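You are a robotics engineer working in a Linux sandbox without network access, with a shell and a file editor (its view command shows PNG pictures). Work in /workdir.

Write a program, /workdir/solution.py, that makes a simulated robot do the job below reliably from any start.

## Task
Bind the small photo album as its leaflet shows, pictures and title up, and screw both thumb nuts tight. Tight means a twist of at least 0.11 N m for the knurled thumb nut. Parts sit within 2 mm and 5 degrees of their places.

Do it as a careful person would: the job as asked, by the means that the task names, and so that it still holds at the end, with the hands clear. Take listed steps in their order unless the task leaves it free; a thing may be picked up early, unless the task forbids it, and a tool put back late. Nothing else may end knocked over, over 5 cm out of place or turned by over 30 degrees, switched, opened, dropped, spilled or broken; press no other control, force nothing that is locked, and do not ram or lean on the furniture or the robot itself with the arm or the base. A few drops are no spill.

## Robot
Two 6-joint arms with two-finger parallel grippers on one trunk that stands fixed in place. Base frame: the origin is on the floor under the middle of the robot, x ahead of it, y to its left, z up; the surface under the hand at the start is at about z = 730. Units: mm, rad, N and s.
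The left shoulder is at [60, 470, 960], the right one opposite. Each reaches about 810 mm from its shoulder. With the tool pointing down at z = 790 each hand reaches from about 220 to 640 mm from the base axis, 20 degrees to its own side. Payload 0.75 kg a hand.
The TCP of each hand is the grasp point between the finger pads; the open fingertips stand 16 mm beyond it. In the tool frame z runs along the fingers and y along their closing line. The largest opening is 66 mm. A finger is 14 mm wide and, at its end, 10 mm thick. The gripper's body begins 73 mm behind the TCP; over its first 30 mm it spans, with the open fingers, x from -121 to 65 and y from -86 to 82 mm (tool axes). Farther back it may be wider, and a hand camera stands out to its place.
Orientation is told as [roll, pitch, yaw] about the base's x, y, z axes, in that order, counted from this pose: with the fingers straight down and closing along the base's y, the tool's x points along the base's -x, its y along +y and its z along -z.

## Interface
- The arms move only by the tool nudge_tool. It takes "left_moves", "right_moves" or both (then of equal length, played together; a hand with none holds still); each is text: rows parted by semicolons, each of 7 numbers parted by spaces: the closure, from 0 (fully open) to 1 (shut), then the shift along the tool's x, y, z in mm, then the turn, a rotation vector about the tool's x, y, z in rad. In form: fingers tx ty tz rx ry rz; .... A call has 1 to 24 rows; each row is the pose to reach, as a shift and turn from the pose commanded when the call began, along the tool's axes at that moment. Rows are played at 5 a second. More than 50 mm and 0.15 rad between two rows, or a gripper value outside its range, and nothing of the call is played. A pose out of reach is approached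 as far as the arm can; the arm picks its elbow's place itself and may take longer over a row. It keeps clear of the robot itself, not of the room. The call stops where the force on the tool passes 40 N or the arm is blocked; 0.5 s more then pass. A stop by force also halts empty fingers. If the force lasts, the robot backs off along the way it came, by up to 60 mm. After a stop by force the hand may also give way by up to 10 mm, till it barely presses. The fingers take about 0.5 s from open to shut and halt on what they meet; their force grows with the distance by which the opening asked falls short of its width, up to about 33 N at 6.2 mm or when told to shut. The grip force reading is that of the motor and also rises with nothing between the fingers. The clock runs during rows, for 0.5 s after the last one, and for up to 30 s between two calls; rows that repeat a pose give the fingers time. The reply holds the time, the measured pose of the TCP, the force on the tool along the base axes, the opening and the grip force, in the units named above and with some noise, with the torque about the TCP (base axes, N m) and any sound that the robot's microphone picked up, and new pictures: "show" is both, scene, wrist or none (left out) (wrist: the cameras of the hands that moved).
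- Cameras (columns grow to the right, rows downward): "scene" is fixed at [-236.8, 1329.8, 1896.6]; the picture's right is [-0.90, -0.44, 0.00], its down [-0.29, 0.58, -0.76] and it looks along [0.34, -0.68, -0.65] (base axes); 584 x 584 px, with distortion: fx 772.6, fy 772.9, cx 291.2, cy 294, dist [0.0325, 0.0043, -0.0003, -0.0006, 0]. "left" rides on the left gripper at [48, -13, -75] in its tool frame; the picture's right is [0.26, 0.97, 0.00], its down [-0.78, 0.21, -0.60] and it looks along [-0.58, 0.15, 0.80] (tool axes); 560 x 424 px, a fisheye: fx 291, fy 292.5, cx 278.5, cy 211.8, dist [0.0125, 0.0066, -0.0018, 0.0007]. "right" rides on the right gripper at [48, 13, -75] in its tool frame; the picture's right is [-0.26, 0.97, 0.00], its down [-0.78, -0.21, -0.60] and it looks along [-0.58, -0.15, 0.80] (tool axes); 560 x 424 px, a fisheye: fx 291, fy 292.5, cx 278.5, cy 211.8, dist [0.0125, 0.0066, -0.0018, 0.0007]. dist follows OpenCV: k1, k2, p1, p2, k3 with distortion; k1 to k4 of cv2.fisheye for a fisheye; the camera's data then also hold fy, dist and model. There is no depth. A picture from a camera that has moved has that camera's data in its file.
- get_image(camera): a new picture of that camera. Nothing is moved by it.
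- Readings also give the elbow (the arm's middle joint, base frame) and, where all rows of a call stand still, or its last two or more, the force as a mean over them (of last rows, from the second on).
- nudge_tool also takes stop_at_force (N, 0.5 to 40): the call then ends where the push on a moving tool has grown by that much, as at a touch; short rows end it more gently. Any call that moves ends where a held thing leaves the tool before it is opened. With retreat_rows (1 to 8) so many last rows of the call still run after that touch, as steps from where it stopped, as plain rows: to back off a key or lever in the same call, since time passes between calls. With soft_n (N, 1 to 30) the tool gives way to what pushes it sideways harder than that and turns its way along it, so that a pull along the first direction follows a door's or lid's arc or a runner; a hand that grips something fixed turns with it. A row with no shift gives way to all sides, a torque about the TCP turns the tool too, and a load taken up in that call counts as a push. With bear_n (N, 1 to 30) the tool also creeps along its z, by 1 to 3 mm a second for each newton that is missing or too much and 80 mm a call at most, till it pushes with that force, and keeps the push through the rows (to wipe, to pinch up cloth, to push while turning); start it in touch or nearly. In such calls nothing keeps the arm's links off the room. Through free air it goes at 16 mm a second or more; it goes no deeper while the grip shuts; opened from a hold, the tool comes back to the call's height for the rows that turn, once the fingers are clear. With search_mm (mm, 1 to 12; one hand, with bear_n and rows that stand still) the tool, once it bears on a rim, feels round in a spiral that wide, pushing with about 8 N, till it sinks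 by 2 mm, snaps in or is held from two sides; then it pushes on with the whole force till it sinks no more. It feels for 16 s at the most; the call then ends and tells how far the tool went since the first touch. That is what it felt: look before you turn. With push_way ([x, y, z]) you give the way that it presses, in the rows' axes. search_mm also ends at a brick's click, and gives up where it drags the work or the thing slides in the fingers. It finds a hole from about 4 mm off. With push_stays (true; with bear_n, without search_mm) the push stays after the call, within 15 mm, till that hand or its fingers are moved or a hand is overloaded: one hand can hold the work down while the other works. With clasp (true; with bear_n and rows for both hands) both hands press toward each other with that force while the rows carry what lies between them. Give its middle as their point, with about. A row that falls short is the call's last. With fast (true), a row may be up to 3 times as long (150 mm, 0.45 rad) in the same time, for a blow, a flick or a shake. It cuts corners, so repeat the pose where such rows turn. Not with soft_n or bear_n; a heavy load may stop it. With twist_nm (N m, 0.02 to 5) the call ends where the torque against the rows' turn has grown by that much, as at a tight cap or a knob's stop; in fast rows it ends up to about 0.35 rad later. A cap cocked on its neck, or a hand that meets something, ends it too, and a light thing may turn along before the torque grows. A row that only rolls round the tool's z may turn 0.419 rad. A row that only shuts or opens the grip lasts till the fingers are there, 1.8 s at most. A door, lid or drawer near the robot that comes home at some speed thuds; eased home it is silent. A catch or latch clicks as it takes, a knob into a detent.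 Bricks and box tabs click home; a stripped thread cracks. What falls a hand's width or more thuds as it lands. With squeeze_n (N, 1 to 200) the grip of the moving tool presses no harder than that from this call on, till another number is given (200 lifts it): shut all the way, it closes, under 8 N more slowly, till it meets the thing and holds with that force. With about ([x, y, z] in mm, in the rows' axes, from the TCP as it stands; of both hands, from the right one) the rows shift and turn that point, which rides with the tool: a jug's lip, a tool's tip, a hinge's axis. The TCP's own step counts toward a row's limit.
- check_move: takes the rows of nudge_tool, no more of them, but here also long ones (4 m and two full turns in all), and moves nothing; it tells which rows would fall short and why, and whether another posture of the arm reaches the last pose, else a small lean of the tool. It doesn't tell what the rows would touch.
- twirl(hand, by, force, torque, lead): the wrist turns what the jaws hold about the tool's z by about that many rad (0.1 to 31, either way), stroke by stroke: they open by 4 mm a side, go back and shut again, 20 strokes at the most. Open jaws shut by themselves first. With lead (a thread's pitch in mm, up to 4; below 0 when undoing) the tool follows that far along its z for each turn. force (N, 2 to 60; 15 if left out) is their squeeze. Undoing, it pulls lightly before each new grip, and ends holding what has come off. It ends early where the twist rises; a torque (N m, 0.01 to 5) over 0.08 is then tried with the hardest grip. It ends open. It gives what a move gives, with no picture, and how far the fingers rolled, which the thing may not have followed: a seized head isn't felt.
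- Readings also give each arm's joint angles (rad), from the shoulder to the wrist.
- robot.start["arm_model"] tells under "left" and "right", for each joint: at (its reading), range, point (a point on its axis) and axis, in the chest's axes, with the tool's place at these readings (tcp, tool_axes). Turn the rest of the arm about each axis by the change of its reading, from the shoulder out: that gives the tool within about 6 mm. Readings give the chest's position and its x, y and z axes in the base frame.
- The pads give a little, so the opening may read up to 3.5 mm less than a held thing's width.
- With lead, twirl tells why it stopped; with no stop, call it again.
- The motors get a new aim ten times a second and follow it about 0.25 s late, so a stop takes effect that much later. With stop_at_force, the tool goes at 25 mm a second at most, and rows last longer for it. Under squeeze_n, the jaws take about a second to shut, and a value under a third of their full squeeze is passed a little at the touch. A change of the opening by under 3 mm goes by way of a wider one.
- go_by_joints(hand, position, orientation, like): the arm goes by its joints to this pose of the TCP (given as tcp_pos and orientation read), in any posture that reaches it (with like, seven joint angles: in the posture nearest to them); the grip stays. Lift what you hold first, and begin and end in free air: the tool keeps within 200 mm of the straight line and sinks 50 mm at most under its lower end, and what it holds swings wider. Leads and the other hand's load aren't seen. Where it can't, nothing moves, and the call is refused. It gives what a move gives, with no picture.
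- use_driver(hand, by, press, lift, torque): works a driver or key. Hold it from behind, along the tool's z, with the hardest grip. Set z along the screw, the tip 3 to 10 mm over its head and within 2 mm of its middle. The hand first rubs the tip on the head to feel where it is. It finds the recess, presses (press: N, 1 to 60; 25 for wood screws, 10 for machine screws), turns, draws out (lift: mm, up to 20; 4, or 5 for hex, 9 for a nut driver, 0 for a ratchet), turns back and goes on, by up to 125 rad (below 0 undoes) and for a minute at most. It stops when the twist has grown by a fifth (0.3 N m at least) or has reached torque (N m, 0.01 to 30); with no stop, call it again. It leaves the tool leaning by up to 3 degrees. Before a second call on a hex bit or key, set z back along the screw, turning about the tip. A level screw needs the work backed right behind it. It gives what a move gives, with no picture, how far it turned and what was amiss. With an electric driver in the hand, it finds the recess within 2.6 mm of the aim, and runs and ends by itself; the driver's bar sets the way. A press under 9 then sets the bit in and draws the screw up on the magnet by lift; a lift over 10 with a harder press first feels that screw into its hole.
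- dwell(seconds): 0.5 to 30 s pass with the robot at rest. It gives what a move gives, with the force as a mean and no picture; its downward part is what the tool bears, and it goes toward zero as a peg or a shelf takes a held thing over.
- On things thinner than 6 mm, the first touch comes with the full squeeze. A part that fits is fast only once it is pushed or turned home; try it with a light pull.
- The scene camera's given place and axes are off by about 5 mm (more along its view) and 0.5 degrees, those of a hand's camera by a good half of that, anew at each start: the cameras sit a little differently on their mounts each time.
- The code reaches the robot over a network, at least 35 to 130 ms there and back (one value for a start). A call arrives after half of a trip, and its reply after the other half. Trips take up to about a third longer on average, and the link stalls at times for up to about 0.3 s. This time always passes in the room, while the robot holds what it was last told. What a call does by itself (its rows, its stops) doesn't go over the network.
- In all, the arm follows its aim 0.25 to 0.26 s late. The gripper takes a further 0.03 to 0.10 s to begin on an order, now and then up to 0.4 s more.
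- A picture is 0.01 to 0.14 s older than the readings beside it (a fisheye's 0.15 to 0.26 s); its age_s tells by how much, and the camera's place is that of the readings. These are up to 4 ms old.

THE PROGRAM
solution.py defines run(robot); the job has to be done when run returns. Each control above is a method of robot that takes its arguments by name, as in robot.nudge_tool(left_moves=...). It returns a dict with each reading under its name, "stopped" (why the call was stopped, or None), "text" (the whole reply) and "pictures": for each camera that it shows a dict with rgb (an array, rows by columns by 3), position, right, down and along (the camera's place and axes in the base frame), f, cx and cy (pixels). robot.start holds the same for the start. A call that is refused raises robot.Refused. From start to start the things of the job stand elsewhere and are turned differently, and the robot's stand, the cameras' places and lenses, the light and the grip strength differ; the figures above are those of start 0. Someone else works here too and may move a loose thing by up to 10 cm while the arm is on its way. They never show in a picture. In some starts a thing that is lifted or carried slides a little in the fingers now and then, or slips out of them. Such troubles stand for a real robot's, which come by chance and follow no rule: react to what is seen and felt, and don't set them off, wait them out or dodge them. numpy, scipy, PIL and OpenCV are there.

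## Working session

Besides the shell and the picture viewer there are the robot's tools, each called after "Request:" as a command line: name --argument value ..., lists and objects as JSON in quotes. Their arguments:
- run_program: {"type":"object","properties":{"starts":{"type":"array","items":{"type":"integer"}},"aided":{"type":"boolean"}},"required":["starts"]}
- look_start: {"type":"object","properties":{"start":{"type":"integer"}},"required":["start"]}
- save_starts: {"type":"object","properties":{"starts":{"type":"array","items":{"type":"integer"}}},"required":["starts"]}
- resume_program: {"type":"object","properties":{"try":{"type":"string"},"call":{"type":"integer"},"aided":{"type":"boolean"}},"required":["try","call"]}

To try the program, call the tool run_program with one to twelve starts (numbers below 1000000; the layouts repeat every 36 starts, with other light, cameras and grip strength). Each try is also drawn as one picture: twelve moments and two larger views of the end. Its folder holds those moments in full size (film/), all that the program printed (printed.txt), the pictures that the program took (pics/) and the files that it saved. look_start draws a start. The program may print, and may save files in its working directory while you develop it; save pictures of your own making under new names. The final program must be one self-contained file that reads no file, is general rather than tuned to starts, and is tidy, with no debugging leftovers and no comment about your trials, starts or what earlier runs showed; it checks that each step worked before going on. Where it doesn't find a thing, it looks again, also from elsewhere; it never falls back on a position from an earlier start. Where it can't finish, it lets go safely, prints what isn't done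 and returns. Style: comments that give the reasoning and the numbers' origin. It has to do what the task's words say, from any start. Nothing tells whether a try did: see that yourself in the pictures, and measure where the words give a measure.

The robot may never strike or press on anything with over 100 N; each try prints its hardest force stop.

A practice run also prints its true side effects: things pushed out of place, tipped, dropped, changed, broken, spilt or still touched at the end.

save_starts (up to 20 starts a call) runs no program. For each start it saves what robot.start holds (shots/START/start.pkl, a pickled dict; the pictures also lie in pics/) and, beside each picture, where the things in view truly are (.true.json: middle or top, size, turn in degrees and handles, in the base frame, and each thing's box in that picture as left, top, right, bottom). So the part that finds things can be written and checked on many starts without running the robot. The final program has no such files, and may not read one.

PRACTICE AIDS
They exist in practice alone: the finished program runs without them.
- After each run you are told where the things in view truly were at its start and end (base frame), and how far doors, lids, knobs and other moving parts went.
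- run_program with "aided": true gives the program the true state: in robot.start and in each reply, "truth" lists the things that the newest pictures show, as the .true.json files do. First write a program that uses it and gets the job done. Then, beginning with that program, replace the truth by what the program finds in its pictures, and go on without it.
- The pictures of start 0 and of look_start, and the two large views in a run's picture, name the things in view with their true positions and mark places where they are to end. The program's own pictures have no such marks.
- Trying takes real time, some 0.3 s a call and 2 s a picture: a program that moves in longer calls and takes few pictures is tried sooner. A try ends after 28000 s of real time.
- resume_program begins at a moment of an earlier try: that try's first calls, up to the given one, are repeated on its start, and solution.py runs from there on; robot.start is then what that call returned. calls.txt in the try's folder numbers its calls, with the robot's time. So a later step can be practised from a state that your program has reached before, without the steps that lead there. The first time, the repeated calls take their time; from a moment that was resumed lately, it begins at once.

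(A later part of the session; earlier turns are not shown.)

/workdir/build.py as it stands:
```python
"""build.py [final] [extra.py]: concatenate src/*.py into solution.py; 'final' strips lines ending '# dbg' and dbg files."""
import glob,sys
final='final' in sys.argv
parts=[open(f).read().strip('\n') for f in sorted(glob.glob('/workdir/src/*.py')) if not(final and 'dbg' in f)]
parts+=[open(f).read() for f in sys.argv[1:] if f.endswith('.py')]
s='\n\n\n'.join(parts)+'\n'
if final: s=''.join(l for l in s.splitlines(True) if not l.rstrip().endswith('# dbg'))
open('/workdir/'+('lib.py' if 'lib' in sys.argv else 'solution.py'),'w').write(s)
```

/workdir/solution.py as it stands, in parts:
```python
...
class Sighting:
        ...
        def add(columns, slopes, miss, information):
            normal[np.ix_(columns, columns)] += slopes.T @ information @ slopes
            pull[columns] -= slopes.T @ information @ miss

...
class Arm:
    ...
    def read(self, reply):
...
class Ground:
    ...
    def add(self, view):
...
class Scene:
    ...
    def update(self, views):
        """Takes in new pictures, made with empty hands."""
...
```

```bash
cd /workdir && cat src/g_arm.py src/jj_parting.py
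```

```text
# ------------------------------------------------------------------------------------ the arms

TRAVEL_HEIGHT = 875.0       # of the TCP: what it holds clears the robot's stand and the posts
# While a joint turns backward or forward, its aim leads it by about this much (rad), against its
# friction and the arm's weight; the shoulder's lead also grows with its load. These are first
# values, and each arm learns its own as it moves.
LEADS = np.array([[-2.5, -16, -12.5, -2, -3, -2], [2.5, 4, 2, 2, 3, 3]]) / 1000
LEADS_PER_LOAD = np.array([[0, -12, 0, 0, 0, 0], [0, -3, 0, 0, 0, 0]]) / 1000
LEAST_STEPS = np.array([1, 2, 3, 1, 1, 1]) / 1000       # a joint sticks or overshoots below these
STIFFNESS = np.array([155, 230, 330, 68, 160, 15]) * 1000.0     # measured; N mm for a rad of lead

STAND_FRONT, STAND_TOP = 185.0, 847.0       # the robot's own stand, with the 10 mm that it keeps
# The hand's outermost points: the ends of the fingers' rail, the camera, the bracket opposite
# to it and the fingers' backs.
HAND = np.array([(x, side * y, z) for side in (-1, 1) for x, y, z in (
    (10, 86, -73), (-10, 86, -73), (65, 15, -73), (65, 15, -100), (-110, 20, -88),
    (-125, 20, -125), (-24, 30, -38), (10, 45, -55), (-10, 45, -55))], float)


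class Setback(Exception):
    """A step didn't work out as planned; the job looks afresh and tries again."""


class Stopped(Setback):
    """The robot ended a move by itself; where it then aims is no longer known."""


def tool_pose(x, y, z, yaw, tilt=0.0):
    """Fingers down, the camera toward the yaw; a tilt lowers the camera's side."""
    return flat_pose(x, y, z, yaw + np.pi) @ pose(rotation=FINGERS_DOWN @ turn((0, -tilt, 0)))


def backed(tool, distance):
    """The tool drawn back upward, but in the plane between its fingers if it leans sideways."""
    return pose(unit((0, 0, 1) - tool[2, 1] * tool[:3, 1]) * distance) @ tool


def meets_stand(tools):
    points = spots_of(tools, HAND)
    return ((points[..., 0] < STAND_FRONT) & (points[..., 2] < STAND_TOP)).any(-1)


def command(moves, **options):
    """Plays, in one call, a row for each of the joints' aims that `moves` gives for an arm."""
    rows = {arm.side + "_moves": ";".join(
        " ".join(f"{number:.5f}" for number in (arm.closure, *step)) for step in arm.steps_to(aims))
        for arm, aims in moves.items()}
    reply = next(iter(moves)).robot.nudge_tool(**rows, **options)
    stop = reply["stopped"] or "out of reach" in reply["text"] and "out of reach"
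    for arm, aims in moves.items():
        arm.read(reply)
        arm.aim = arm.neutral if stop else aims[-1]
    if stop:
        raise Stopped(f"the arm was {stop}")
    return reply


class Arm:
    """Moves one hand to true poses, allowing for the arm's errors, its sag and its friction."""

    def __init__(self, robot, side):
        self.robot, self.side = robot, side
        self.kinematics = Kinematics(robot.start, side)
        self.read(robot.start)
        self.aim, self.learnt, self.lessons = self.joints, LEADS.copy(), np.zeros((2, 6))
        self.closure, self.cast = 0.0, None

    def read(self, reply):
        # The tool's pose is read more finely than the joints are, so they are taken from it.
        rotation = Rotation.from_euler("xyz", reply[self.side + "_orientation"]).as_matrix()
        reading = pose(reply[self.side + "_tcp_pos"], rotation @ FINGERS_DOWN)
        joints = np.array(reply[self.side + "_joint angles"])[JOINTS]
        finer = self.kinematics.joints_for_reading(reading, joints)
        self.joints = joints if finer is None else finer
        self.opening = reply[self.side + "_gripper_width"]
        self.squeeze = reply[self.side + "_gripper_force"]
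        self.last = reply  # dbg

    @property
    def tool(self):
        return self.kinematics.true_pose(self.joints)

    def leads(self, joints):
        return self.learnt + LEADS_PER_LOAD * self.kinematics.loads(joints)[0]

    @property
    def neutral(self):
        """The aims at which the joints press on nothing and their friction alone holds them."""
        return self.joints + self.leads(self.joints).mean(0)

    def reaches(self, *places):
        """Whether the arm takes these poses. The robot shuns its stand as it reads them."""
        return all(joints is not None and not meets_stand(self.kinematics.read_pose(joints))
                   for joints in map(self.kinematics.joints_for, places))

    def joints_for(self, place):
        joints = self.kinematics.joints_for(place)
        if joints is None:
            raise Setback(f"the {self.side} hand can't reach {place[:3, 3].round()}")
        return joints

    def joints_along(self, places):
        """The readings that take the tool through poses, each of them near the one before."""
        path, last = [], self.joints
        for place in places:
            last = self.kinematics.joints_for_reading(place, last)
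            if last is None:
                raise Setback(f"the {self.side} hand can't reach {place[:3, 3].round()}")
            path.append(last - self.kinematics.slack(last, self.kinematics.errors))
        return path

    def aims_against(self, place, point, force):
        """Aims that build up a force at a point, with the tool at a pose nearby.

        The joints are springs, so their aims must lead by what they bear.
        """
        joints, = self.joints_along([place])
        tool, jacobian = self.kinematics.jacobian(joints)
        torques = np.r_[force, np.cross(point - tool[:3, 3], force)] @ jacobian
        goal = joints + self.leads(joints).mean(0) + torques / STIFFNESS
        return [self.aim + (goal - self.aim) * share for share in self.eased(8)]

    def steps_to(self, aims):
        """Rows count from the last command."""
        start = self.kinematics.read_pose(self.aim)
        return [step_between(start, self.kinematics.read_pose(aim)) for aim in aims]

    def play(self, aims, **options):
        """Commands the joints' aims. A call takes 24 rows, each of them under a half turn."""
        while len(aims):
            count = leading([np.linalg.norm(step[3:]) < 3 for step in self.steps_to(aims[:24])])
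            reply, aims = command({self: aims[:count]}, **options), aims[count:]
        return reply

    def take_aim(self):
        """Commands the arm to stay where it stands, so that its last command is known again."""
        aim = self.neutral
        reading = self.kinematics.read_pose(aim)
        orientation = Rotation.from_matrix(reading[:3, :3] @ FINGERS_DOWN).as_euler("xyz")
        with contextlib.suppress(self.robot.Refused):       # as it is with the other hand close by
            self.read(self.robot.go_by_joints(
                hand=self.side, position=reading[:3, 3].tolist(), orientation=orientation.tolist(),
                like=np.insert(self.joints, 2, 0).tolist()))
            self.aim = aim

    def follow(self, path, free=True):
        """Takes the joints along a path. Their aims first take up the friction, then lead them.

        `free` tells that the hand will touch nothing, so that the move shows the leads.
        """
        before, wanted = self.joints, path[-1] - self.joints
        way, lead = ((wanted > 0).astype(int), range(6)), self.aim - before
        usual = self.leads(path[-1])[way]
        # A joint that is still stuck under the usual lead needs more for a small step.
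        stuck = free & ((lead - usual) * wanted > 0) & (abs(wanted) < 0.008)
        needed = np.where(abs(wanted) < LEAST_STEPS, self.aim - path[-1],
                          np.where(stuck, lead, usual))
        self.play([joints + lead + (needed - lead) * min(1.0, (row + 1) / 2)
                   for row, joints in enumerate([before, *path])])
        # Joints stick and slip, so one move tells little: the leads are a running mean.
        moved = free & ((self.joints - before) * np.sign(wanted) > 0.008)
        self.lessons[way] += moved
        self.learnt[way] += (moved * np.clip(self.aim - self.joints - usual, -0.008, 0.008)
                             / np.minimum(self.lessons[way] + 2, 12))

    def relax(self):
        self.play([self.neutral] * 2)

    def trim(self, place, points, tolerance):
        """Brings points that ride with the tool over the spots where a pose would put them.

        The big joints stick and slip by more than a millimetre, so the wrist alone takes out a
        small miss. Returns how far the worst point still is off.
        """
        for left in range(6, -1, -1):
            tool, jacobian = self.kinematics.jacobian(self.joints)
            misses = (carry(place, points) - carry(self.tool, points))[:, :2]
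            worst = np.linalg.norm(misses, axis=1).max()
            if worst < tolerance or not left:
                say('      trim', 6 - left, 'worst %.2f' % worst)  # dbg
                return worst
            if worst > 4:
                self.glide(place, 3)
                continue
            slopes = np.vstack([(jacobian[:3, 3:].T + np.cross(jacobian[3:, 3:].T, lever)).T[:2]
                                for lever in np.asarray(points) @ tool[:3, :3].T])
            step = np.linalg.solve(slopes.T @ slopes + 400 * np.eye(3), slopes.T @ misses.ravel())
            self.follow([self.joints + np.r_[0, 0, 0, step] * share for share in self.eased(3)])

    @staticmethod
    def eased(rows):
        """Shares of a way that set off and arrive gently, at most 1.6 / rows apart."""
        rows = max(3, int(np.ceil(rows)))
        return (1 - np.cos(np.arange(1, rows + 1) * np.pi / rows)) / 2

    def glide(self, place, pace=20.0, free=True):
        """Goes straight to a pose nearby, at about `pace` mm a row.

        It goes slower where the joints turn by over 4 mrad a millimetre, or the arm would swing.
        """
        start = self.tool
        step = step_between(start, place)

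        def path(shares):
            return self.joints_along(stepped(start, step * share) for share in shares)

        turns = abs(path((0.5, 1))[1] - self.joints)
        length = max(np.linalg.norm(step[:3]), turns[:3].max() / 0.004)
        rows = max(length / pace, np.linalg.norm(step[3:]) / 0.07)
        self.follow(path(self.eased(rows)), free)

    def slide(self, place, way):
        """Goes by a way from a pose that it can't quite take, and so presses all along."""
        shares = self.eased(np.linalg.norm(way) / 6)
        self.follow(self.joints_along(pose(way * share) @ place for share in shares), free=False)

    def sink(self, depth, pace):
        """Goes down from where the hand stands, so that a trim is kept, until it may touch."""
        self.glide(backed(self.tool, -depth), pace, free=False)

    def press(self, depth):
        """Lowers the shoulder alone, which drags nothing sideways; returns how far the hand sank.

        A hand that is held up presses with about a newton for each millimetre that it is short.
        """
        height, lever = self.tool[2, 3], self.kinematics.jacobian(self.joints)[1][2, 1]
        step = np.eye(6)[1] * -depth / lever
        self.follow([self.joints + step * share for share in self.eased(3)], free=False)
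        return height - self.tool[2, 3]

    def touch_down(self, steps):
        """Presses down in steps of 5 mm until the hand is held up; returns whether it was."""
        return any(self.press(5) < 1.0 for _ in range(steps))

    def roll(self, angle, pace=0.4, **options):
        """Turns the last joint alone, to an angle that counts anticlockwise from its middle."""
        goal = np.r_[self.aim[:5], angle * self.kinematics.unscrews]
        rows = int(abs(goal[5] - self.aim[5]) / pace) + 1
        return self.play([*np.linspace(self.aim, goal, rows + 1)[1:], goal], **options)

    def swing(self, goal):
        """Turns all joints evenly, which keeps a hand that points down at about its height."""
        way = [self.kinematics.read_pose(joints) for joints in np.linspace(self.joints, goal, 9)]
        steps = np.array([step_between(*pair) for pair in itertools.pairwise(way)])
        rows = 8 * np.linalg.norm(steps.reshape(-1, 2, 3) / [[27], [0.082]], axis=2).max()
        self.follow([self.joints + (goal - self.joints) * share for share in self.eased(rows)])

    def rise(self):
        """Goes up, and forward too if the fingers have reached under the edge of the stand."""
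        x, _, z = self.tool[:3, 3]
        if z < TRAVEL_HEIGHT - 10:
            self.glide(pose((max(0.0, 230 - x), 0, TRAVEL_HEIGHT - z)) @ self.tool)

    def travel(self, place):
        """Goes to a pose by way of the travelling height."""
        ways = [raised(place, max(0.0, TRAVEL_HEIGHT - less - place[2, 3])) for less in (0, 20, 40)]
        above = next((way for way in ways if self.reaches(way)), ways[0])
        goal = self.joints_for(above)
        self.rise()
        self.swing(goal)
        if above[2, 3] > place[2, 3]:
            self.glide(place)

    def park(self):
        """Draws the hand back to its own side, clear of the work and of the other arm."""
        side = np.sign(self.kinematics.shoulder[1])
        self.travel(tool_pose(330, side * 500, 980, np.pi))

    def grip(self, opening, **options):
        self.closure = np.clip(1 - opening / FULL_OPENING, 0, 1)
        self.play([self.aim] * 3, **options)

    def look(self):
        """A picture, taken after the arm has had time to come to rest."""
        picture = self.play([self.aim] * 2, show="wrist")["pictures"][self.side]
        view = View(self.kinematics, picture, self.joints, self.opening)
        if self.cast is not None:
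            view.balance(self.cast)
        record(self, 'look', view)  # dbg
        return view
# -------------------------------------------------------------------- a spacer stuck in a page
# A spacer may be jammed between a page's board and its photos, faster than the pads can hold.
# But it creeps under a steady pull, by up to 0.1 mm a second at 20 N. So the hands draw it out
# patiently, in the air, facing each other with the page upright between them.

# What a grip bears for long, for each newton of its squeeze: a pull, and the moments (mm) with
# which a page and a spacer twist the jaws open. These are about 60 % of the limits.
PULL, PAGE_MOMENT, SPACER_MOMENT = 0.6, 23.0, 14.0
BITE = 12.0                         # how far the fingertips reach past what they hold
HANDS_APART = (70.0, 82.0)          # along and across the page; any closer, the robot swerves
FLIP = pose((0, 0, SPACER), (np.pi, 0, 0))      # a spacer's two sides are alike
SPACER_BODY = patch(LENGTH, SPACER_WIDTH, SPACER / 2, 2)
PHOTOS = (-81, -27, PAGE_BOARD), (81, 8.5, PAGE_BOARD)      # opposite corners
BOARD = (-85, -29, PAGE_BOARD), (85, 29, PAGE_BOARD)


def from_photos(points):
    return np.linalg.norm((points - np.clip(points, *PHOTOS))[..., :2], axis=-1)


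def room_between(holding, helping, shifts=0):
    """The distance between the hands at a page, as a multiple of the least that will do."""
    apart = holding[..., :3, 3] - helping[..., :3, 3] - shifts
    return np.linalg.norm(apart[..., :2] / HANDS_APART, axis=-1)


def jammed(place):
    """The pose of one of the two in the other's axes, level with it as the jam holds it."""
    return flat_pose(*place[:2, 3], 0, yaw_of(place))


def pivot_of(spacer):
    """Where the jam holds a spacer that has this pose in the page's axes."""
    points, middles = carry(spacer, SPACER_BODY), []
    for corners in (PHOTOS, BOARD):
        nearest = np.clip(points, *corners)
        apart = np.linalg.norm((points - nearest)[:, :2], axis=1)
        middles.append(nearest[apart < apart.min() + 0.5].mean(0))
    return np.mean(middles, 0)


def pull_borne(holding, helping, pivot, way):
    """The pull for each newton of squeeze. The jam bears no moment for long, so the grips do."""
    on_page, on_spacer = (abs(np.cross(tool[..., :3, 3] - pivot, way)[..., 2])
                          for tool in (holding, helping))
    return 1 / np.maximum(on_page / PAGE_MOMENT, np.maximum(on_spacer / SPACER_MOMENT, 1 / PULL))


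class Draw:
    """The quickest way to draw a spacer out of a page; all is in the page's axes.

    `holding` and `helping` are the hands' poses and `way` is the spacer's direction. The page's
    hand stands at `held` until the other has taken over.
    """

    def __init__(self, spacer, held=pose((999, 0, 0)), shunned=()):
        self.spacer = spacer = raised(jammed(spacer), 0.5)
        self.cost, self.helping = np.inf, spacer
        holds = np.array([tool_pose(x, 0, PAGE_BOARD / 2 + FINGERTIP - BITE,
                                    np.pi * (held[1, 1] > 0)) for x in range(-66, 67, 6)])
        helps = np.array([end @ pose((x, 0, SPACER / 2 + BITE - FINGERTIP))
                          for end in (spacer, spacer @ HALF_TURN) for x in range(4, 75, 5)])
        helps = helps[room_between(held, helps) > 1]
        for way in ring(24):
            if len(helps) and all(way @ other < 0.8 for other in shunned):
                costs, length = self.costs(holds, helps, way)
                i, j = np.unravel_index(costs.argmin(), costs.shape)
                if costs[i, j] < self.cost:
                    self.cost, self.length, self.way = costs[i, j], length, way
                    self.holding, self.helping = holds[i], helps[j]

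    def costs(self, holds, helps, way):
        """The cost of a direction for each pair of poses, and how far the spacer must go."""
        shifts = np.arange(0, 300, 4)[:, None] * way
        bodies = carry(self.spacer, SPACER_BODY) + shifts[:, None]
        count = max(1, leading(from_photos(bodies).min(1) == 0))
        shifts, bodies = shifts[:count], bodies[:count]
        pivots = np.array([pivot_of(pose(shift) @ self.spacer) for shift in shifts])
        costs = (1 / pull_borne(holds[:, None, None], helps[:, None], pivots, way)).sum(2) + 8
        # A part that is pushed rather than pulled buckles in the jaws, as the jam's grip narrows.
        outward = helps[:, :3, 0]
        costs *= 3 - way[0] * np.tanh((pivots[-1, 0] - holds[:, :1, 3]) / 20) - outward @ way
        # A hand near its part's end has little to spare if it slips.
        costs *= 1 + (holds[:, :1, 3] / 75) ** 8 + (
            np.linalg.norm((helps - self.spacer)[:, :2, 3], axis=1) / 70) ** 8
        # The hands keep clear of each other, and each of the other's part.
        jutting = bodies[(28 < abs(bodies[..., 1])) & (abs(bodies[..., 1]) < 50), 0]
        fingers = spots_of(helps, patch(22, 62))[:, None] + shifts[:, None]
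        possible = ((abs(holds[:, :1, 3] - jutting).min(1, initial=99) > 16)[:, None]
                    & (abs(fingers[..., :2]) > (88, 32)).any(3).all((1, 2))
                    & (room_between(holds[:, None, None], helps[:, None], shifts).min(2) > 1))
        # The rim of a hole in the spacer catches on the photos' edge, and the spacer may stray.
        for side in (-1, 1):
            gaps = from_photos(bodies[:, side * SPACER_BODY[:, 0] > HOLE_X - 8]).min(1)
            if gaps[0] > 0:
                costs *= 1 + (min(8, gaps[0]) / (gaps.min() + 0.1)) ** 2
        return np.where(possible, costs, np.inf), 4 * count


def plan_parting(scene, holder, helper, hold, draw):
    """An upright pose for a held page at which both hands can work, or None.

    A part may spring from the fingers as it comes free. So the spot is low, and as far as both
    arms allow from the table's right edge, which is 260 mm from the jig.
    """
    upright = (-np.copysign(np.pi / 2, holder.kinematics.shoulder[1]), 0, 0)
    grasps = {holder: [inverse(hold), draw.holding, pose(-40 * draw.way) @ draw.holding],
              helper: [draw.helping @ pose((0, 0, -90)), draw.helping,
                       pose((draw.length + 70) * draw.way) @ draw.helping]}
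    pair = np.vstack([PAGES[0].top(90), carry(draw.spacer, SPACER_STRIP.top(90))])
    options = []
    for y, yaw in itertools.product((0, 80, 160), np.arange(24) * np.pi / 12):
        place = (pose((430, y, 930), upright) @ flat_pose(0, 0, 0, yaw)
                 @ pose(-pivot_of(draw.spacer)))
        joints = [[arm.kinematics.joints_for(place @ grasp) for grasp in grasps[arm]]
                  for arm in grasps]
        if any(each is None for own in joints for each in own):
            continue
        way = np.array([holder.kinematics.true_pose(each)
                        for each in np.linspace(holder.joints, joints[0][0], 12)])
        nearest, _, lowest = spots_of(way @ hold, pair).min((0, 1))
        lowest = min(lowest, (place @ grasps[helper][-1])[2, 3] - 60)
        roll = abs(np.array(joints)[..., 5]).max()
        if nearest > STAND_FRONT or lowest > STAND_TOP:
            cost = sum(reach_costs(arm, place @ np.array(grasps[arm])).max() for arm in grasps)
            cost += (roll / 2.2) ** 6 + max(0, 840 - lowest) / 20
            if cost < 6:
                options.append((cost + max(0, scene.jig[1, 3] + 140 - y) / 80, place))
    return min(options, key=lambda option: option[0], default=(np.inf, None))[1]


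def has_hold_of(arm, shape):
    """Whether a hand has a part across its width, if need be askew or by a page's photos."""
    return arm.opening > 0.5 * shape.width and arm.squeeze > 10


class Parting:
    """Both hands at a page and its spacer. `hold` and `grip` are how each holds its own part, and
    `spacer` is its pose in the page's axes."""

    def __init__(self, holder, helper, hold, draw):
        self.holder, self.helper, self.draw, self.spacer = holder, helper, draw, draw.spacer
        self.hold, self.grip = hold, inverse(draw.helping) @ draw.spacer @ FLIP

    @property
    def page(self):
        return self.holder.tool @ self.hold

    @property
    def spacer_as_held(self):
        """Where both arms' readings have the spacer, in the page's axes."""
        return inverse(self.page) @ self.helper.tool @ self.grip @ FLIP

    def wait(self, seconds):
        reply = self.holder.robot.dwell(seconds=seconds)
        self.holder.read(reply)
        self.helper.read(reply)

    def take(self, arm, part, grasp, shape):
        """Has a hand let go, draw back and take a deep grip on a part that the other holds up."""
        place = part @ grasp
        before = place @ pose((0, 0, -BITE - 12))
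        arm.grip(min(FULL_OPENING, shape.width + 23))
        arm.glide(arm.tool @ pose((0, 0, min(0, step_between(arm.tool, before)[2]))), 8, free=False)
        arm.glide(before, 10)
        arm.trim(before, [(0, 0, FINGERTIP)], 2)
        arm.glide(place, 6, free=False)
        arm.relax()
        arm.grip(0)
        self.wait(0.5)
        say('  taken', shape.name, sb(place, arm.tool), arm.opening, arm.squeeze)  # dbg
        if abs(arm.opening - shape.width) > 4:
            raise Setback(f"the {arm.side} hand missed its grip on a page and its spacer")
        return centred(shape, inverse(arm.tool) @ part, shape.width)

    def take_spacer(self):
        spacer = self.page @ self.spacer @ FLIP
        self.grip = self.take(self.helper, spacer, inverse(self.grip), SPACER_STRIP)
        self.spacer = self.spacer_as_held

    def take_page(self):
        page = self.helper.tool @ self.grip @ FLIP @ inverse(self.spacer)
        self.hold = self.take(self.holder, page, self.draw.holding, PAGES[0])
        self.spacer = self.spacer_as_held

    @property
    def clearance(self):
        return from_photos(carry(self.spacer, SPACER_BODY)).min()

    @property
    def is_apart(self):
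        """The parts' twist in the jaws may feign 20 mm of the way; and one may have sprung out."""
        return self.clearance > 30 or not (has_hold_of(self.holder, PAGES[0])
                                           and has_hold_of(self.helper, SPACER_STRIP))

    def pull(self, place, squeeze, least, seconds):
        """Pulls as hard as the grips bear, or with the `least` force, and with the page at a pose.

        Returns how far the spacer has come for each newton.
        """
        holder, helper, pivot = self.holder, self.helper, pivot_of(self.spacer)
        holding, helping = inverse(self.hold), self.spacer @ FLIP @ inverse(self.grip)
        newtons = max(least, squeeze * pull_borne(holding, helping, pivot, self.draw.way))
        way, point = place[:3, :3] @ self.draw.way, carry(place, pivot)
        command({holder: holder.aims_against(place @ holding, point, -newtons * way),
                 helper: helper.aims_against(place @ helping, point, newtons * way)})
        self.wait(seconds)
        now = self.spacer_as_held  # dbg
        step = (self.spacer_as_held - self.spacer)[:3, 3] * (1, 1, 0)
        self.spacer = pose(step) @ self.spacer
        tension = np.subtract(*(arm.last[arm.side + "_wrist_force"] for arm in (holder, helper)))  # dbg
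        say('  pull', show(now)[[0, 1, 2, 5]], (from_photos(carry(now, SPACER_BODY)) == 0).sum(), round(self.clearance), 'F %.0f' % newtons, (place[:3, :3].T @ tension / 2).round(), holder.opening, helper.opening)  # dbg
        return step @ self.draw.way / newtons

    def work(self):
        """Goes on till the hands are apart, and returns True; or till the spacer stalls."""
        holder, helper = self.holder, self.helper
        helper.grip(SPACER_WIDTH + 23)
        helper.travel(self.page @ self.draw.helping @ pose((0, 0, -90)))
        self.take_spacer()
        self.take_page()
        peek(self)  # dbg
        place, squeeze, paces = self.page, min(holder.squeeze, helper.squeeze), []
        # In half a minute a newton draws the spacer by 0.05 to 0.16 mm.
        for _ in range(100):
            paces.append(self.pull(place, squeeze, 8 * (self.clearance > 5), 30))
            if len(paces) % 12 == 0 or paces[-1] > 0.5: peek(self)  # dbg
            if self.is_apart or len(paces) > 4 and np.mean(paces[-4:]) < 0.012:
                break
        # The arms' own friction can stall even a spacer that is free. A short tug tells.
        while not self.is_apart and self.pull(place, squeeze, 14, 0.5) > 0.3:
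            pass
        peek(self)  # dbg
        return self.is_apart
```

```bash
cd /workdir && python build.py final && wc -l solution.py && awk 'length>100{print FILENAME": "FNR}' solution.py; grep -n "dbg\|say(\|tell(\|spy(\|peek(\|record(" solution.py; cat > tools/unused.py <<'EOF'
import ast,sys,collections,builtins
src=open('/workdir/solution.py').read(); t=ast.parse(src)
loads=collections.Counter(); attrs=collections.Counter(); stores=set(); sattrs=set()
for n in ast.walk(t):
    if isinstance(n,ast.Name): (loads.update([n.id]) if isinstance(n.ctx,ast.Load) else stores.add(n.id))
    if isinstance(n,ast.Attribute): (attrs.update([n.attr]) if isinstance(n.ctx,ast.Load) else sattrs.add(n.attr))
    if isinstance(n,(ast.FunctionDef,ast.ClassDef)): stores.add(n.name)
    if isinstance(n,ast.arg): stores.add(n.arg)
    if isinstance(n,ast.alias): stores.add((n.asname or n.name).split('.')[0])
    if isinstance(n,ast.ExceptHandler) and n.name: stores.add(n.name)
print('never used:',sorted(s for s in stores if not loads[s] and not attrs[s]))
print('attrs never read:',sorted(s for s in sattrs if not attrs[s]))
print('undefined:',sorted(s for s in loads if s not in stores and not hasattr(builtins,s)))
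for f in ast.walk(t):
    if isinstance(f,ast.FunctionDef):
        L={n.id for n in ast.walk(f) if isinstance(n,ast.Name) and isinstance(n.ctx,ast.Load)}
        S={n.id for n in ast.walk(f) if isinstance(n,ast.Name) and not isinstance(n.ctx,ast.Load)}|{a.arg for a in f.args.args}
        u=S-L-{'_','self'}
        if u: print(f.name,u)
EOF
python tools/unused.py; python build.py && cd exp && NB=1 timeout 300 python p1.py 1 17 2>&1 | tail -12
```

```text
2845 solution.py
never used: ['_', 'run']
attrs never read: []
undefined: []
stations {'scene'}
1 (blL4/25^16) blL1/-5 spL3/0 orR6/-15 (spL4/5^16) spL0/10 yeL1/15 (spL4/-20^16) spL0/10 grR0/5 (spL6/35^16) spL0/10 (frL4/30^16) frL1/10 thR0/0 thR0/-10
17 blL0/-5 (B:yeL0/40^16) spL2/20 (B:thR0/4^0) orR1/0 spL2/20 yeL0/-5 (spL4/-30^16) spL0/-5 grL1/0 (PULLl7 90 o-0) spL1/20 frL0/-5 thL0/5 thL0/5
```

Request:
run_program --starts '[521,505,525,529,523,524,528,531,532,536,537,520]'

```text
start 521: the program ran to its end; ended at 1656 s after 877 calls; force stops 0; side effects: none; picture: runs/039_start521/film.png
truly, at the start (base frame, mm): blue album page middle [483.0, 291.0, 748.0], turned -4.0 degrees; album spacer middle [220.0, 369.0, 747.0], turned -83.0 degrees; orange album page middle [327.0, -93.0, 741.0], turned -174.0 degrees; album spacer middle [264.0, 375.0, 747.0], turned -83.0 degrees; yellow album page middle [299.0, 427.0, 751.0], turned -90.0 degrees; album spacer middle [297.0, 367.0, 747.0], turned -85.0 degrees; green album page middle [452.0, 10.0, 748.0], turned 0.0 degrees; album spacer middle [343.0, 465.0, 744.0], turned -63.0 degrees; album front cover middle [452.0, 99.0, 748.0], turned 0.0 degrees; knurled thumb nut middle [366.0, 9.0, 737.0], turned -48.0 degrees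; knurled thumb nut middle [330.0, -89.0, 750.0], turned -117.0 degrees; album back cover middle [285.0, 100.0, 762.0], turned -90.0 degrees; spacer rest middle [286.0, 377.0, 738.0], turned 7.0 degrees; page rest middle [452.0, 99.0, 738.0], turned -90.0 degrees
truly, at the end (base frame, mm): blue album page middle [284.0, 100.0, 750.0], turned -90.0 degrees; album spacer middle [306.0, 100.0, 751.0], turned -90.0 degrees; orange album page middle [284.0, 100.0, 755.0], turned -91.0 degrees; album spacer middle [306.0, 100.0, 756.0], turned -90.0 degrees; yellow album page middle [284.0, 100.0, 760.0], turned -90.0 degrees; album spacer middle [306.0, 100.0, 766.0], turned -90.0 degrees; green album page middle [285.0, 100.0, 765.0], turned -90.0 degrees; album spacer middle [306.0, 100.0, 761.0], turned -90.0 degrees; album front cover middle [285.0, 100.0, 770.0], turned -90.0 degrees; knurled thumb nut middle [306.0, 160.0, 778.0], turned 127.0 degrees; knurled thumb nut middle [306.0, 40.0, 778.0], turned 8.0 degrees; pink mailer right inner wall middle [287.0, 542.0, 731.0], turned to 0.0 degrees (shut 90.0, open 0.0); pink mailer right wall top middle [284.0, 572.0, 731.0], turned to 0.0 degrees (shut 90.0, open 0.0); pink mailer right outer wall middle [280.0, 602.0, 731.0], turned to -0.0 degrees (shut 90.0, open 0.0); pink mailer right back ear middle [353.0, 621.0, 731.0], turned to 0.0 degrees (shut 90.0, open 0.0); spacer rest middle [286.0, 377.0, 738.0], turned 7.0 degrees
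truly, parts that move: pink mailer right inner wall turns from 90 (shut) to 0 (open) degrees: 0 at the start, 0 to 0 on the way, 0 at the end; pink mailer right wall top turns from 90 (shut) to 0 (open) degrees: 0 at the start, 0 to 0 on the way, 0 at the end; pink mailer right outer wall turns from 90 (shut) to 0 (open) degrees: -0 at the start, -0 to -0 on the way, -0 at the end; pink mailer right back ear turns from 90 (shut) to 0 (open) degrees: 0 at the start, 0 to 0 on the way, 0 at the end; pink mailer right lid wing turns from 90 (shut) to 0 (open) degrees: 0 at the start, 0 to 0 on the way, 0 at the end; pink mailer right front ear turns from 90 (shut) to 0 (open) degrees: -0 at the start, -0 to -0 on the way, -0 at the end
setbacks 1 calls 873 cpu 120
The album is bound.

start 505: the program ran to its end; ended at 1710 s after 960 calls; force stops 0; side effects: none; picture: runs/039_start505/film.png
truly, at the start (base frame, mm): blue album page middle [557.0, 221.0, 742.0], turned 90.0 degrees; album spacer middle [294.0, 200.0, 754.0], turned -72.0 degrees; orange album page middle [332.0, -247.0, 744.0], turned -13.0 degrees; album spacer middle [273.0, 12.0, 731.0], turned 81.0 degrees; yellow album page middle [283.0, 291.0, 745.0], turned 95.0 degrees; album spacer middle [561.0, 60.0, 747.0], turned 8.0 degrees; green album page middle [555.0, -184.0, 748.0], turned -3.0 degrees; album spacer middle [380.0, 301.0, 745.0], turned 115.0 degrees; album front cover middle [524.0, 6.0, 748.0], turned 179.0 degrees; knurled thumb nut middle [335.0, -234.0, 737.0], turned 18.0 degrees; knurled thumb nut middle [422.0, -115.0, 737.0], turned -130.0 degrees; spacer rest middle [357.0, 220.0, 738.0], turned 18.0 degrees; album back cover middle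 [335.0, -50.0, 762.0], turned -90.0 degrees; pink mailer right inner wall middle [370.0, 368.0, 731.0], turned to 0.0 degrees (shut 90.0, open 0.0); page rest middle [542.0, -9.0, 738.0], turned -96.0 degrees; pink mailer right wall top middle [370.0, 398.0, 731.0], turned to 0.0 degrees (shut 90.0, open 0.0)
truly, at the end (base frame, mm): blue album page middle [335.0, -49.0, 750.0], turned -90.0 degrees; album spacer middle [356.0, -49.0, 761.0], turned 90.0 degrees; orange album page middle [335.0, -49.0, 755.0], turned -90.0 degrees; album spacer middle [356.0, -49.0, 756.0], turned 90.0 degrees; yellow album page middle [335.0, -49.0, 760.0], turned -90.0 degrees; album spacer middle [356.0, -49.0, 766.0], turned -90.0 degrees; green album page middle [335.0, -49.0, 765.0], turned -90.0 degrees; album spacer middle [356.0, -49.0, 751.0], turned -90.0 degrees; album front cover middle [335.0, -49.0, 770.0], turned -90.0 degrees; knurled thumb nut middle [356.0, 11.0, 780.0], turned 81.0 degrees; knurled thumb nut middle [357.0, -109.0, 778.0], turned 112.0 degrees; pink mailer front wall middle [293.0, 545.0, 732.0], turned to 0.0 degrees (shut 90.0, open 0.0); pink mailer middle [369.0, 545.0, 732.0], turned -90.0 degrees; pink mailer right front ear middle [294.0, 439.0, 732.0], turned to -0.0 degrees (shut 90.0, open 0.0); pink mailer right outer wall middle [369.0, 429.0, 731.0], turned to -0.0 degrees (shut 90.0, open 0.0); pink mailer right wall top middle [369.0, 398.0, 731.0], turned to 0.0 degrees (shut 90.0, open 0.0)
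truly, parts that move: pink mailer right inner wall turns from 90 (shut) to 0 (open) degrees: 0 at the start, 0 to 0 on the way, 0 at the end; pink mailer right wall top turns from 90 (shut) to 0 (open) degrees: 0 at the start, 0 to 0 on the way, 0 at the end; pink mailer right front ear turns from 90 (shut) to 0 (open) degrees: -0 at the start, -0 to -0 on the way, -0 at the end; pink mailer right outer wall turns from 90 (shut) to 0 (open) degrees: -0 at the start, -0 to -0 on the way, -0 at the end; pink mailer right back ear turns from 90 (shut) to 0 (open) degrees: 0 at the start, 0 to 0 on the way, 0 at the end; pink mailer right lid wing turns from 90 (shut) to 0 (open) degrees: 0 at the start, 0 to 0 on the way, 0 at the end; pink mailer back wall turns from 90 (shut) to 0 (open) degrees: -0 at the start, -0 to -0 on the way, -0 at the end; pink mailer front wall turns from 90 (shut) to 0 (open) degrees: 0 at the start, 0 to 0 on the way, 0 at the end
setbacks 6 calls 955 cpu 119
The album is bound.

start 525: the program ran to its end; ended at 1362 s after 724 calls; force stops 0; side effects: none; picture: runs/039_start525/film.png
truly, at the start (base frame, mm): blue album page middle [277.0, 415.0, 751.0], turned 117.0 degrees; album spacer middle [216.0, 392.0, 747.0], turned -96.0 degrees; orange album page middle [466.0, -67.0, 748.0], turned -2.0 degrees; album spacer middle [260.0, 383.0, 747.0], turned -99.0 degrees; yellow album page middle [506.0, 297.0, 747.0], turned 111.0 degrees; album spacer middle [415.0, 185.0, 745.0], turned -140.0 degrees; green album page middle [469.0, 22.0, 748.0], turned -2.0 degrees; album spacer middle [347.0, 372.0, 747.0], turned -98.0 degrees; album front cover middle [471.0, 111.0, 748.0], turned -2.0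 degrees; knurled thumb nut middle [352.0, -66.0, 737.0], turned 105.0 degrees; knurled thumb nut middle [340.0, 94.0, 737.0], turned -103.0 degrees; spacer rest middle [282.0, 381.0, 738.0], turned -8.0 degrees; pink mailer right inner wall middle [320.0, 518.0, 731.0], turned to -0.0 degrees (shut 90.0, open 0.0); album back cover middle [285.0, 100.0, 762.0], turned -90.0 degrees; pink mailer right wall top middle [320.0, 548.0, 731.0], turned to -0.0 degrees (shut 90.0, open 0.0); pink mailer right outer wall middle [320.0, 579.0, 731.0], turned to -0.0 degrees (shut 90.0, open 0.0)
truly, at the end (base frame, mm): blue album page middle [285.0, 100.0, 750.0], turned -90.0 degrees; orange album page middle [285.0, 99.0, 755.0], turned -90.0 degrees; yellow album page middle [285.0, 99.0, 760.0], turned -90.0 degrees; green album page middle [285.0, 100.0, 765.0], turned -90.0 degrees; album front cover middle [286.0, 100.0, 770.0], turned -90.0 degrees; knurled thumb nut middle [307.0, 39.0, 778.0], turned -55.0 degrees; knurled thumb nut middle [307.0, 159.0, 778.0], turned -143.0 degrees; pink mailer right inner wall middle [320.0, 518.0, 731.0], turned to -0.0 degrees (shut 90.0, open 0.0); pink mailer right wall top middle [320.0, 548.0, 731.0], turned to -0.0 degrees (shut 90.0, open 0.0); pink mailer right outer wall middle [320.0, 579.0, 731.0], turned to -0.0 degrees (shut 90.0, open 0.0); pink mailer right front ear middle [244.0, 589.0, 731.0], turned to -0.0 degrees (shut 90.0, open 0.0); pink mailer right back ear middle [395.0, 589.0, 731.0], turned to 0.0 degrees (shut 90.0, open 0.0); spacer rest middle [282.0, 381.0, 738.0], turned -8.0 degrees; pink mailer right lid wing middle [471.0, 598.0, 731.0], turned to 0.0 degrees (shut 90.0, open 0.0); pink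 mailer middle [320.0, 695.0, 731.0], turned -90.0 degrees; pink mailer front wall middle [243.0, 695.0, 731.0], turned to 0.0 degrees (shut 90.0, open 0.0)
truly, parts that move: pink mailer right inner wall turns from 90 (shut) to 0 (open) degrees: -0 at the start, -0 to -0 on the way, -0 at the end; pink mailer right wall top turns from 90 (shut) to 0 (open) degrees: -0 at the start, -0 to -0 on the way, -0 at the end; pink mailer right outer wall turns from 90 (shut) to 0 (open) degrees: -0 at the start, -0 to -0 on the way, -0 at the end; pink mailer right back ear turns from 90 (shut) to 0 (open) degrees: 0 at the start, 0 to 0 on the way, 0 at the end; pink mailer right lid wing turns from 90 (shut) to 0 (open) degrees: 0 at the start, 0 to 0 on the way, 0 at the end; pink mailer right front ear turns from 90 (shut) to 0 (open) degrees: -0 at the start, -0 to -0 on the way, -0 at the end; pink mailer front wall turns from 90 (shut) to 0 (open) degrees: 0 at the start, 0 to 0 on the way, 0 at the end
setbacks 0 calls 720 cpu 80
The album is bound.

start 529: the program ran to its end; ended at 1660 s after 872 calls; force stops 0; side effects: none; picture: runs/039_start529/film.png
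truly, at the start (base frame, mm): blue album page middle [501.0, 160.0, 748.0], turned 0.0 degrees; album spacer middle [202.0, -43.0, 731.0], turned -88.0 degrees; orange album page middle [369.0, -122.0, 741.0], turned 20.0 degrees; album spacer middle [200.0, 275.0, 731.0], turned -79.0 degrees; yellow album page middle [436.0, 329.0, 743.0], turned -70.0 degrees; album spacer middle [305.0, 349.0, 747.0], turned -81.0 degrees; green album page middle [500.0, -18.0, 748.0], turned 0.0 degrees; album spacer middle [237.0, 363.0, 747.0], turned 95.0 degrees; album front cover middle [501.0, 71.0, 748.0], turned 0.0 degrees; knurled thumb nut middle [354.0, -109.0, 747.0], turned 78.0 degrees; knurled thumb nut middle [392.0, -166.0, 737.0], turned 175.0 degrees; album back cover middle [285.0, 50.0, 762.0], turned -90.0 degrees; spacer rest middle [284.0, 345.0, 738.0], turned 9.0 degrees; page rest middle [501.0, 71.0, 738.0], turned -90.0 degrees; pink mailer right inner wall middle [320.0, 468.0, 731.0], turned to -0.0 degrees (shut 90.0, open 0.0); album leaflet middle [714.0, 163.0, 863.0], turned -87.0 degrees
truly, at the end (base frame, mm): green album page middle [285.0, 49.0, 765.0], turned -90.0 degrees; album front cover middle [285.0, 50.0, 770.0], turned -90.0 degrees; knurled thumb nut middle [306.0, -11.0, 778.0], turned 30.0 degrees; knurled thumb nut middle [307.0, 109.0, 778.0], turned -61.0 degrees; pink mailer right wall top middle [320.0, 498.0, 731.0], turned to -0.0 degrees (shut 90.0, open 0.0); pink mailer right inner wall middle [320.0, 468.0, 731.0], turned to -0.0 degrees (shut 90.0, open 0.0); pink mailer right outer wall middle [320.0, 529.0, 731.0], turned to -0.0 degrees (shut 90.0, open 0.0); pink mailer right back ear middle [395.0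, 539.0, 731.0], turned to 0.0 degrees (shut 90.0, open 0.0); pink mailer right front ear middle [244.0, 539.0, 731.0], turned to -0.0 degrees (shut 90.0, open 0.0); pink mailer right lid wing middle [471.0, 548.0, 731.0], turned to 0.0 degrees (shut 90.0, open 0.0); spacer rest middle [288.0, 349.0, 738.0], turned 10.0 degrees; pink mailer middle [320.0, 645.0, 731.0], turned -90.0 degrees; pink mailer back wall middle [396.0, 645.0, 731.0], turned to -0.0 degrees (shut 90.0, open 0.0); pink mailer lid middle [471.0, 645.0, 731.0], turned to -0.0 degrees (shut 90.0, open 0.0); pink mailer tuck flap middle [542.0, 645.0, 731.0], turned to -0.0 degrees (shut 90.0, open 0.0); mailer leaflet middle [719.0, 645.0, 863.0], turned -90.0 degrees
truly, parts that move: pink mailer right inner wall turns from 90 (shut) to 0 (open) degrees: -0 at the start, -0 to -0 on the way, -0 at the end; pink mailer right wall top turns from 90 (shut) to 0 (open) degrees: -0 at the start, -0 to -0 on the way, -0 at the end; pink mailer right outer wall turns from 90 (shut) to 0 (open) degrees: -0 at the start, -0 to -0 on the way, -0 at the end; pink mailer right front ear turns from 90 (shut) to 0 (open) degrees: -0 at the start, -0 to -0 on the way, -0 at the end; pink mailer right back ear turns from 90 (shut) to 0 (open) degrees: 0 at the start, 0 to 0 on the way, 0 at the end; pink mailer right lid wing turns from 90 (shut) to 0 (open) degrees: 0 at the start, 0 to 0 on the way, 0 at the end; pink mailer back wall turns from 90 (shut) to 0 (open) degrees: -0 at the start, -0 to -0 on the way, -0 at the end; pink mailer lid turns from 90 (shut) to 0 (open) degrees: -0 at the start, -0 to -0 on the way, -0 at the end
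setbacks 0 calls 868 cpu 137
The album is bound.

start 523: the program ran to its end; ended at 2525 s after 901 calls; force stops 0; side effects: none; picture: runs/039_start523/film.png
truly, at the start (base frame, mm): blue album page middle [496.0, 29.0, 748.0], turned 8.0 degrees; album spacer middle [309.0, 202.0, 747.0], turned -78.0 degrees; orange album page middle [329.0, -236.0, 740.0], turned 166.0 degrees; album spacer middle [325.0, 278.0, 759.0], turned -62.0 degrees; yellow album page middle [399.0, 243.0, 745.0], turned 8.0 degrees; album spacer middle [433.0, 119.0, 741.0], turned 27.0 degrees; green album page middle [511.0, -140.0, 748.0], turned 178.0 degrees; album spacer middle [495.0, 127.0, 747.0], turned 27.0 degrees; album front cover middle [548.0, -50.0, 748.0], turned 3.0 degrees; knurled thumb nut middle [276.0, -15.0, 737.0], turned 103.0 degrees; knurled thumb nut middle [312.0, -266.0, 737.0], turned -109.0 degrees; album back cover middle [335.0, -50.0, 762.0], turned -90.0 degrees; page rest middle [548.0, -50.0, 738.0], turned -87.0 degrees; spacer rest middle [373.0, 216.0, 738.0], turned 12.0 degrees; pink mailer right inner wall middle [370.0, 368.0, 731.0], turned to -0.0 degrees (shut 90.0, open 0.0)
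truly, at the end (base frame, mm): blue album page middle [335.0, -50.0, 750.0], turned -90.0 degrees; album spacer middle [357.0, -50.0, 751.0], turned 90.0 degrees; orange album page middle [335.0, -50.0, 755.0], turned -90.0 degrees; album spacer middle [357.0, -49.0, 766.0], turned -91.0 degrees; yellow album page middle [335.0, -49.0, 760.0], turned -90.0 degrees; album spacer middle [357.0, -50.0, 761.0], turned 90.0 degrees; green album page middle [335.0, -49.0, 765.0], turned -90.0 degrees; album spacer middle [356.0, -49.0, 756.0], turned -90.0 degrees; album front cover middle [335.0, -49.0, 770.0], turned -91.0 degrees; knurled thumb nut middle [356.0, -110.0, 778.0], turned -24.0 degrees; knurled thumb nut middle [357.0, 10.0, 778.0], turned 107.0 degrees; pink mailer front wall middle [293.0, 545.0, 731.0], turned to 0.0 degrees (shut 90.0, open 0.0); pink mailer middle [370.0, 545.0, 731.0], turned -90.0 degrees; pink mailer right front ear middle [294.0, 439.0, 731.0], turned to -0.0 degrees (shut 90.0, open 0.0); pink mailer right outer wall middle [370.0, 429.0, 731.0], turned to -0.0 degrees (shut 90.0, open 0.0); pink mailer right wall top middle [370.0, 398.0, 731.0], turned to -0.0 degrees (shut 90.0, open 0.0)
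truly, parts that move: pink mailer right inner wall turns from 90 (shut) to 0 (open) degrees: -0 at the start, -0 to -0 on the way, -0 at the end; pink mailer right front ear turns from 90 (shut) to 0 (open) degrees: -0 at the start, -0 to -0 on the way, -0 at the end; pink mailer right wall top turns from 90 (shut) to 0 (open) degrees: -0 at the start, -0 to -0 on the way, -0 at the end; pink mailer right outer wall turns from 90 (shut) to 0 (open) degrees: -0 at the start, -0 to -0 on the way, -0 at the end; pink mailer right back ear turns from 90 (shut) to 0 (open) degrees: 0 at the start, 0 to 0 on the way, 0 at the end; pink mailer right lid wing turns from 90 (shut) to 0 (open) degrees: 0 at the start, 0 to 0 on the way, 0 at the end; pink mailer back wall turns from 90 (shut) to 0 (open) degrees: -0 at the start, -0 to -0 on the way, -0 at the end; pink mailer front wall turns from 90 (shut) to 0 (open) degrees: 0 at the start, 0 to 0 on the way, 0 at the end
setbacks 1 calls 896 cpu 88
The album is bound.

start 524: the program ran to its end; ended at 7709 s after 1551 calls; force stops 0; side effects: al yellow is still touched; al spacer3 is still touched; picture: runs/039_start524/film.png
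truly, at the start (base frame, mm): blue album page middle [308.0, 224.0, 747.0], turned -87.0 degrees; album spacer middle [523.0, 62.0, 747.0], turned 171.0 degrees; orange album page middle [531.0, -198.0, 748.0], turned 30.0 degrees; album spacer middle [357.0, 282.0, 747.0], turned -88.0 degrees; yellow album page middle [477.0, 293.0, 746.0], turned 70.0 degrees; album spacer middle [401.0, 283.0, 747.0], turned -88.0 degrees; green album page middle [566.0, -88.0, 748.0], turned 4.0 degrees; album spacer middle [506.0, 340.0, 742.0], turned 7.0 degrees; album front cover middle [560.0, 1.0, 748.0], turned 4.0 degrees; knurled thumb nut middle [323.0, -136.0, 737.0], turned -153.0 degrees; knurled thumb nut middle [344.0, -193.0, 737.0], turned -137.0 degrees; album back cover middle [385.0, 0.0, 762.0], turned -90.0 degrees; spacer rest middle [379.0, 282.0, 738.0], turned 2.0 degrees; page rest middle [560.0, 1.0, 738.0], turned -86.0 degrees; pink mailer right inner wall middle [420.0, 418.0, 731.0], turned to -0.0 degrees (shut 90.0, open 0.0); pink mailer right wall top middle [420.0, 448.0, 731.0], turned to -0.0 degrees (shut 90.0, open 0.0)
truly, at the end (base frame, mm): blue album page middle [385.0, 1.0, 750.0], turned -90.0 degrees; album spacer middle [523.0, 61.0, 747.0], turned 171.0 degrees; orange album page middle [385.0, 1.0, 755.0], turned -89.0 degrees; album spacer middle [406.0, 1.0, 756.0], turned 91.0 degrees; yellow album page middle [302.0, -500.0, 981.0], turned -178.0 degrees; album spacer middle [407.0, 1.0, 751.0], turned 90.0 degrees; green album page middle [567.0, -89.0, 748.0], turned 4.0 degrees; album spacer middle [377.0, 501.0, 975.0], turned -180.0 degrees; album front cover middle [560.0, 0.0, 748.0], turned 4.0 degrees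; knurled thumb nut middle [322.0, -137.0, 737.0], turned -152.0 degrees; knurled thumb nut middle [344.0, -193.0, 737.0], turned -137.0 degrees; pink mailer right front ear middle [344.0, 489.0, 731.0], turned to -0.0 degrees (shut 90.0, open 0.0); pink mailer right outer wall middle [420.0, 479.0, 731.0], turned to -0.0 degrees (shut 90.0, open 0.0); pink mailer front wall middle [343.0, 595.0, 731.0], turned to 0.0 degrees (shut 90.0, open 0.0); pink mailer right wall top middle [420.0, 448.0, 731.0], turned to -0.0 degrees (shut 90.0, open 0.0); pink mailer right inner wall middle [420.0, 418.0, 731.0], turned to -0.0 degrees (shut 90.0, open 0.0)
truly, parts that move: pink mailer right inner wall turns from 90 (shut) to 0 (open) degrees: -0 at the start, -0 to -0 on the way, -0 at the end; pink mailer right wall top turns from 90 (shut) to 0 (open) degrees: -0 at the start, -0 to -0 on the way, -0 at the end; pink mailer right front ear turns from 90 (shut) to 0 (open) degrees: -0 at the start, -0 to -0 on the way, -0 at the end; pink mailer right outer wall turns from 90 (shut) to 0 (open) degrees: -0 at the start, -0 to -0 on the way, -0 at the end; pink mailer right back ear turns from 90 (shut) to 0 (open) degrees: 0 at the start, 0 to 0 on the way, 0 at the end; pink mailer right lid wing turns from 90 (shut) to 0 (open) degrees: 0 at the start, 0 to 0 on the way, 0 at the end; pink mailer front wall turns from 90 (shut) to 0 (open) degrees: 0 at the start, 0 to 0 on the way, 0 at the end
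setbacks 14 calls 1548 cpu 193
The last setback was that the right hand can't reach [ 610. -173.  875.].
Not done: the yellow page isn't on the posts; the spacer isn't on the posts; the green page isn't on the posts; the spacer isn't on the posts; the front cover isn't on the posts; a thumb nut isn't tight; a thumb nut isn't tight.

start 528: the program ran to its end; ended at 3630 s after 1597 calls; force stops 0; side effects: none; picture: runs/039_start528/film.png
truly, at the start (base frame, mm): blue album page middle [529.0, 238.0, 744.0], turned 90.0 degrees; album spacer middle [278.0, 476.0, 743.0], turned -93.0 degrees; orange album page middle [397.0, -82.0, 741.0], turned 3.0 degrees; album spacer middle [310.0, 395.0, 747.0], turned -96.0 degrees; yellow album page middle [420.0, 431.0, 750.0], turned 160.0 degrees; album spacer middle [521.0, 297.0, 748.0], turned -20.0 degrees; green album page middle [525.0, 18.0, 748.0], turned -2.0 degrees; album spacer middle [398.0, 386.0, 747.0], turned -96.0 degrees; album front cover middle [527.0, 107.0, 748.0], turned -2.0 degrees; knurled thumb nut middle [631.0, -107.0, 737.0], turned -145.0 degrees; knurled thumb nut middle [299.0, -127.0, 738.0], turned -31.0 degrees; album back cover middle [335.0, 100.0, 762.0], turned -90.0 degrees; page rest middle [527.0, 107.0, 738.0], turned -92.0 degrees; spacer rest middle [332.0, 392.0, 738.0], turned -6.0 degrees
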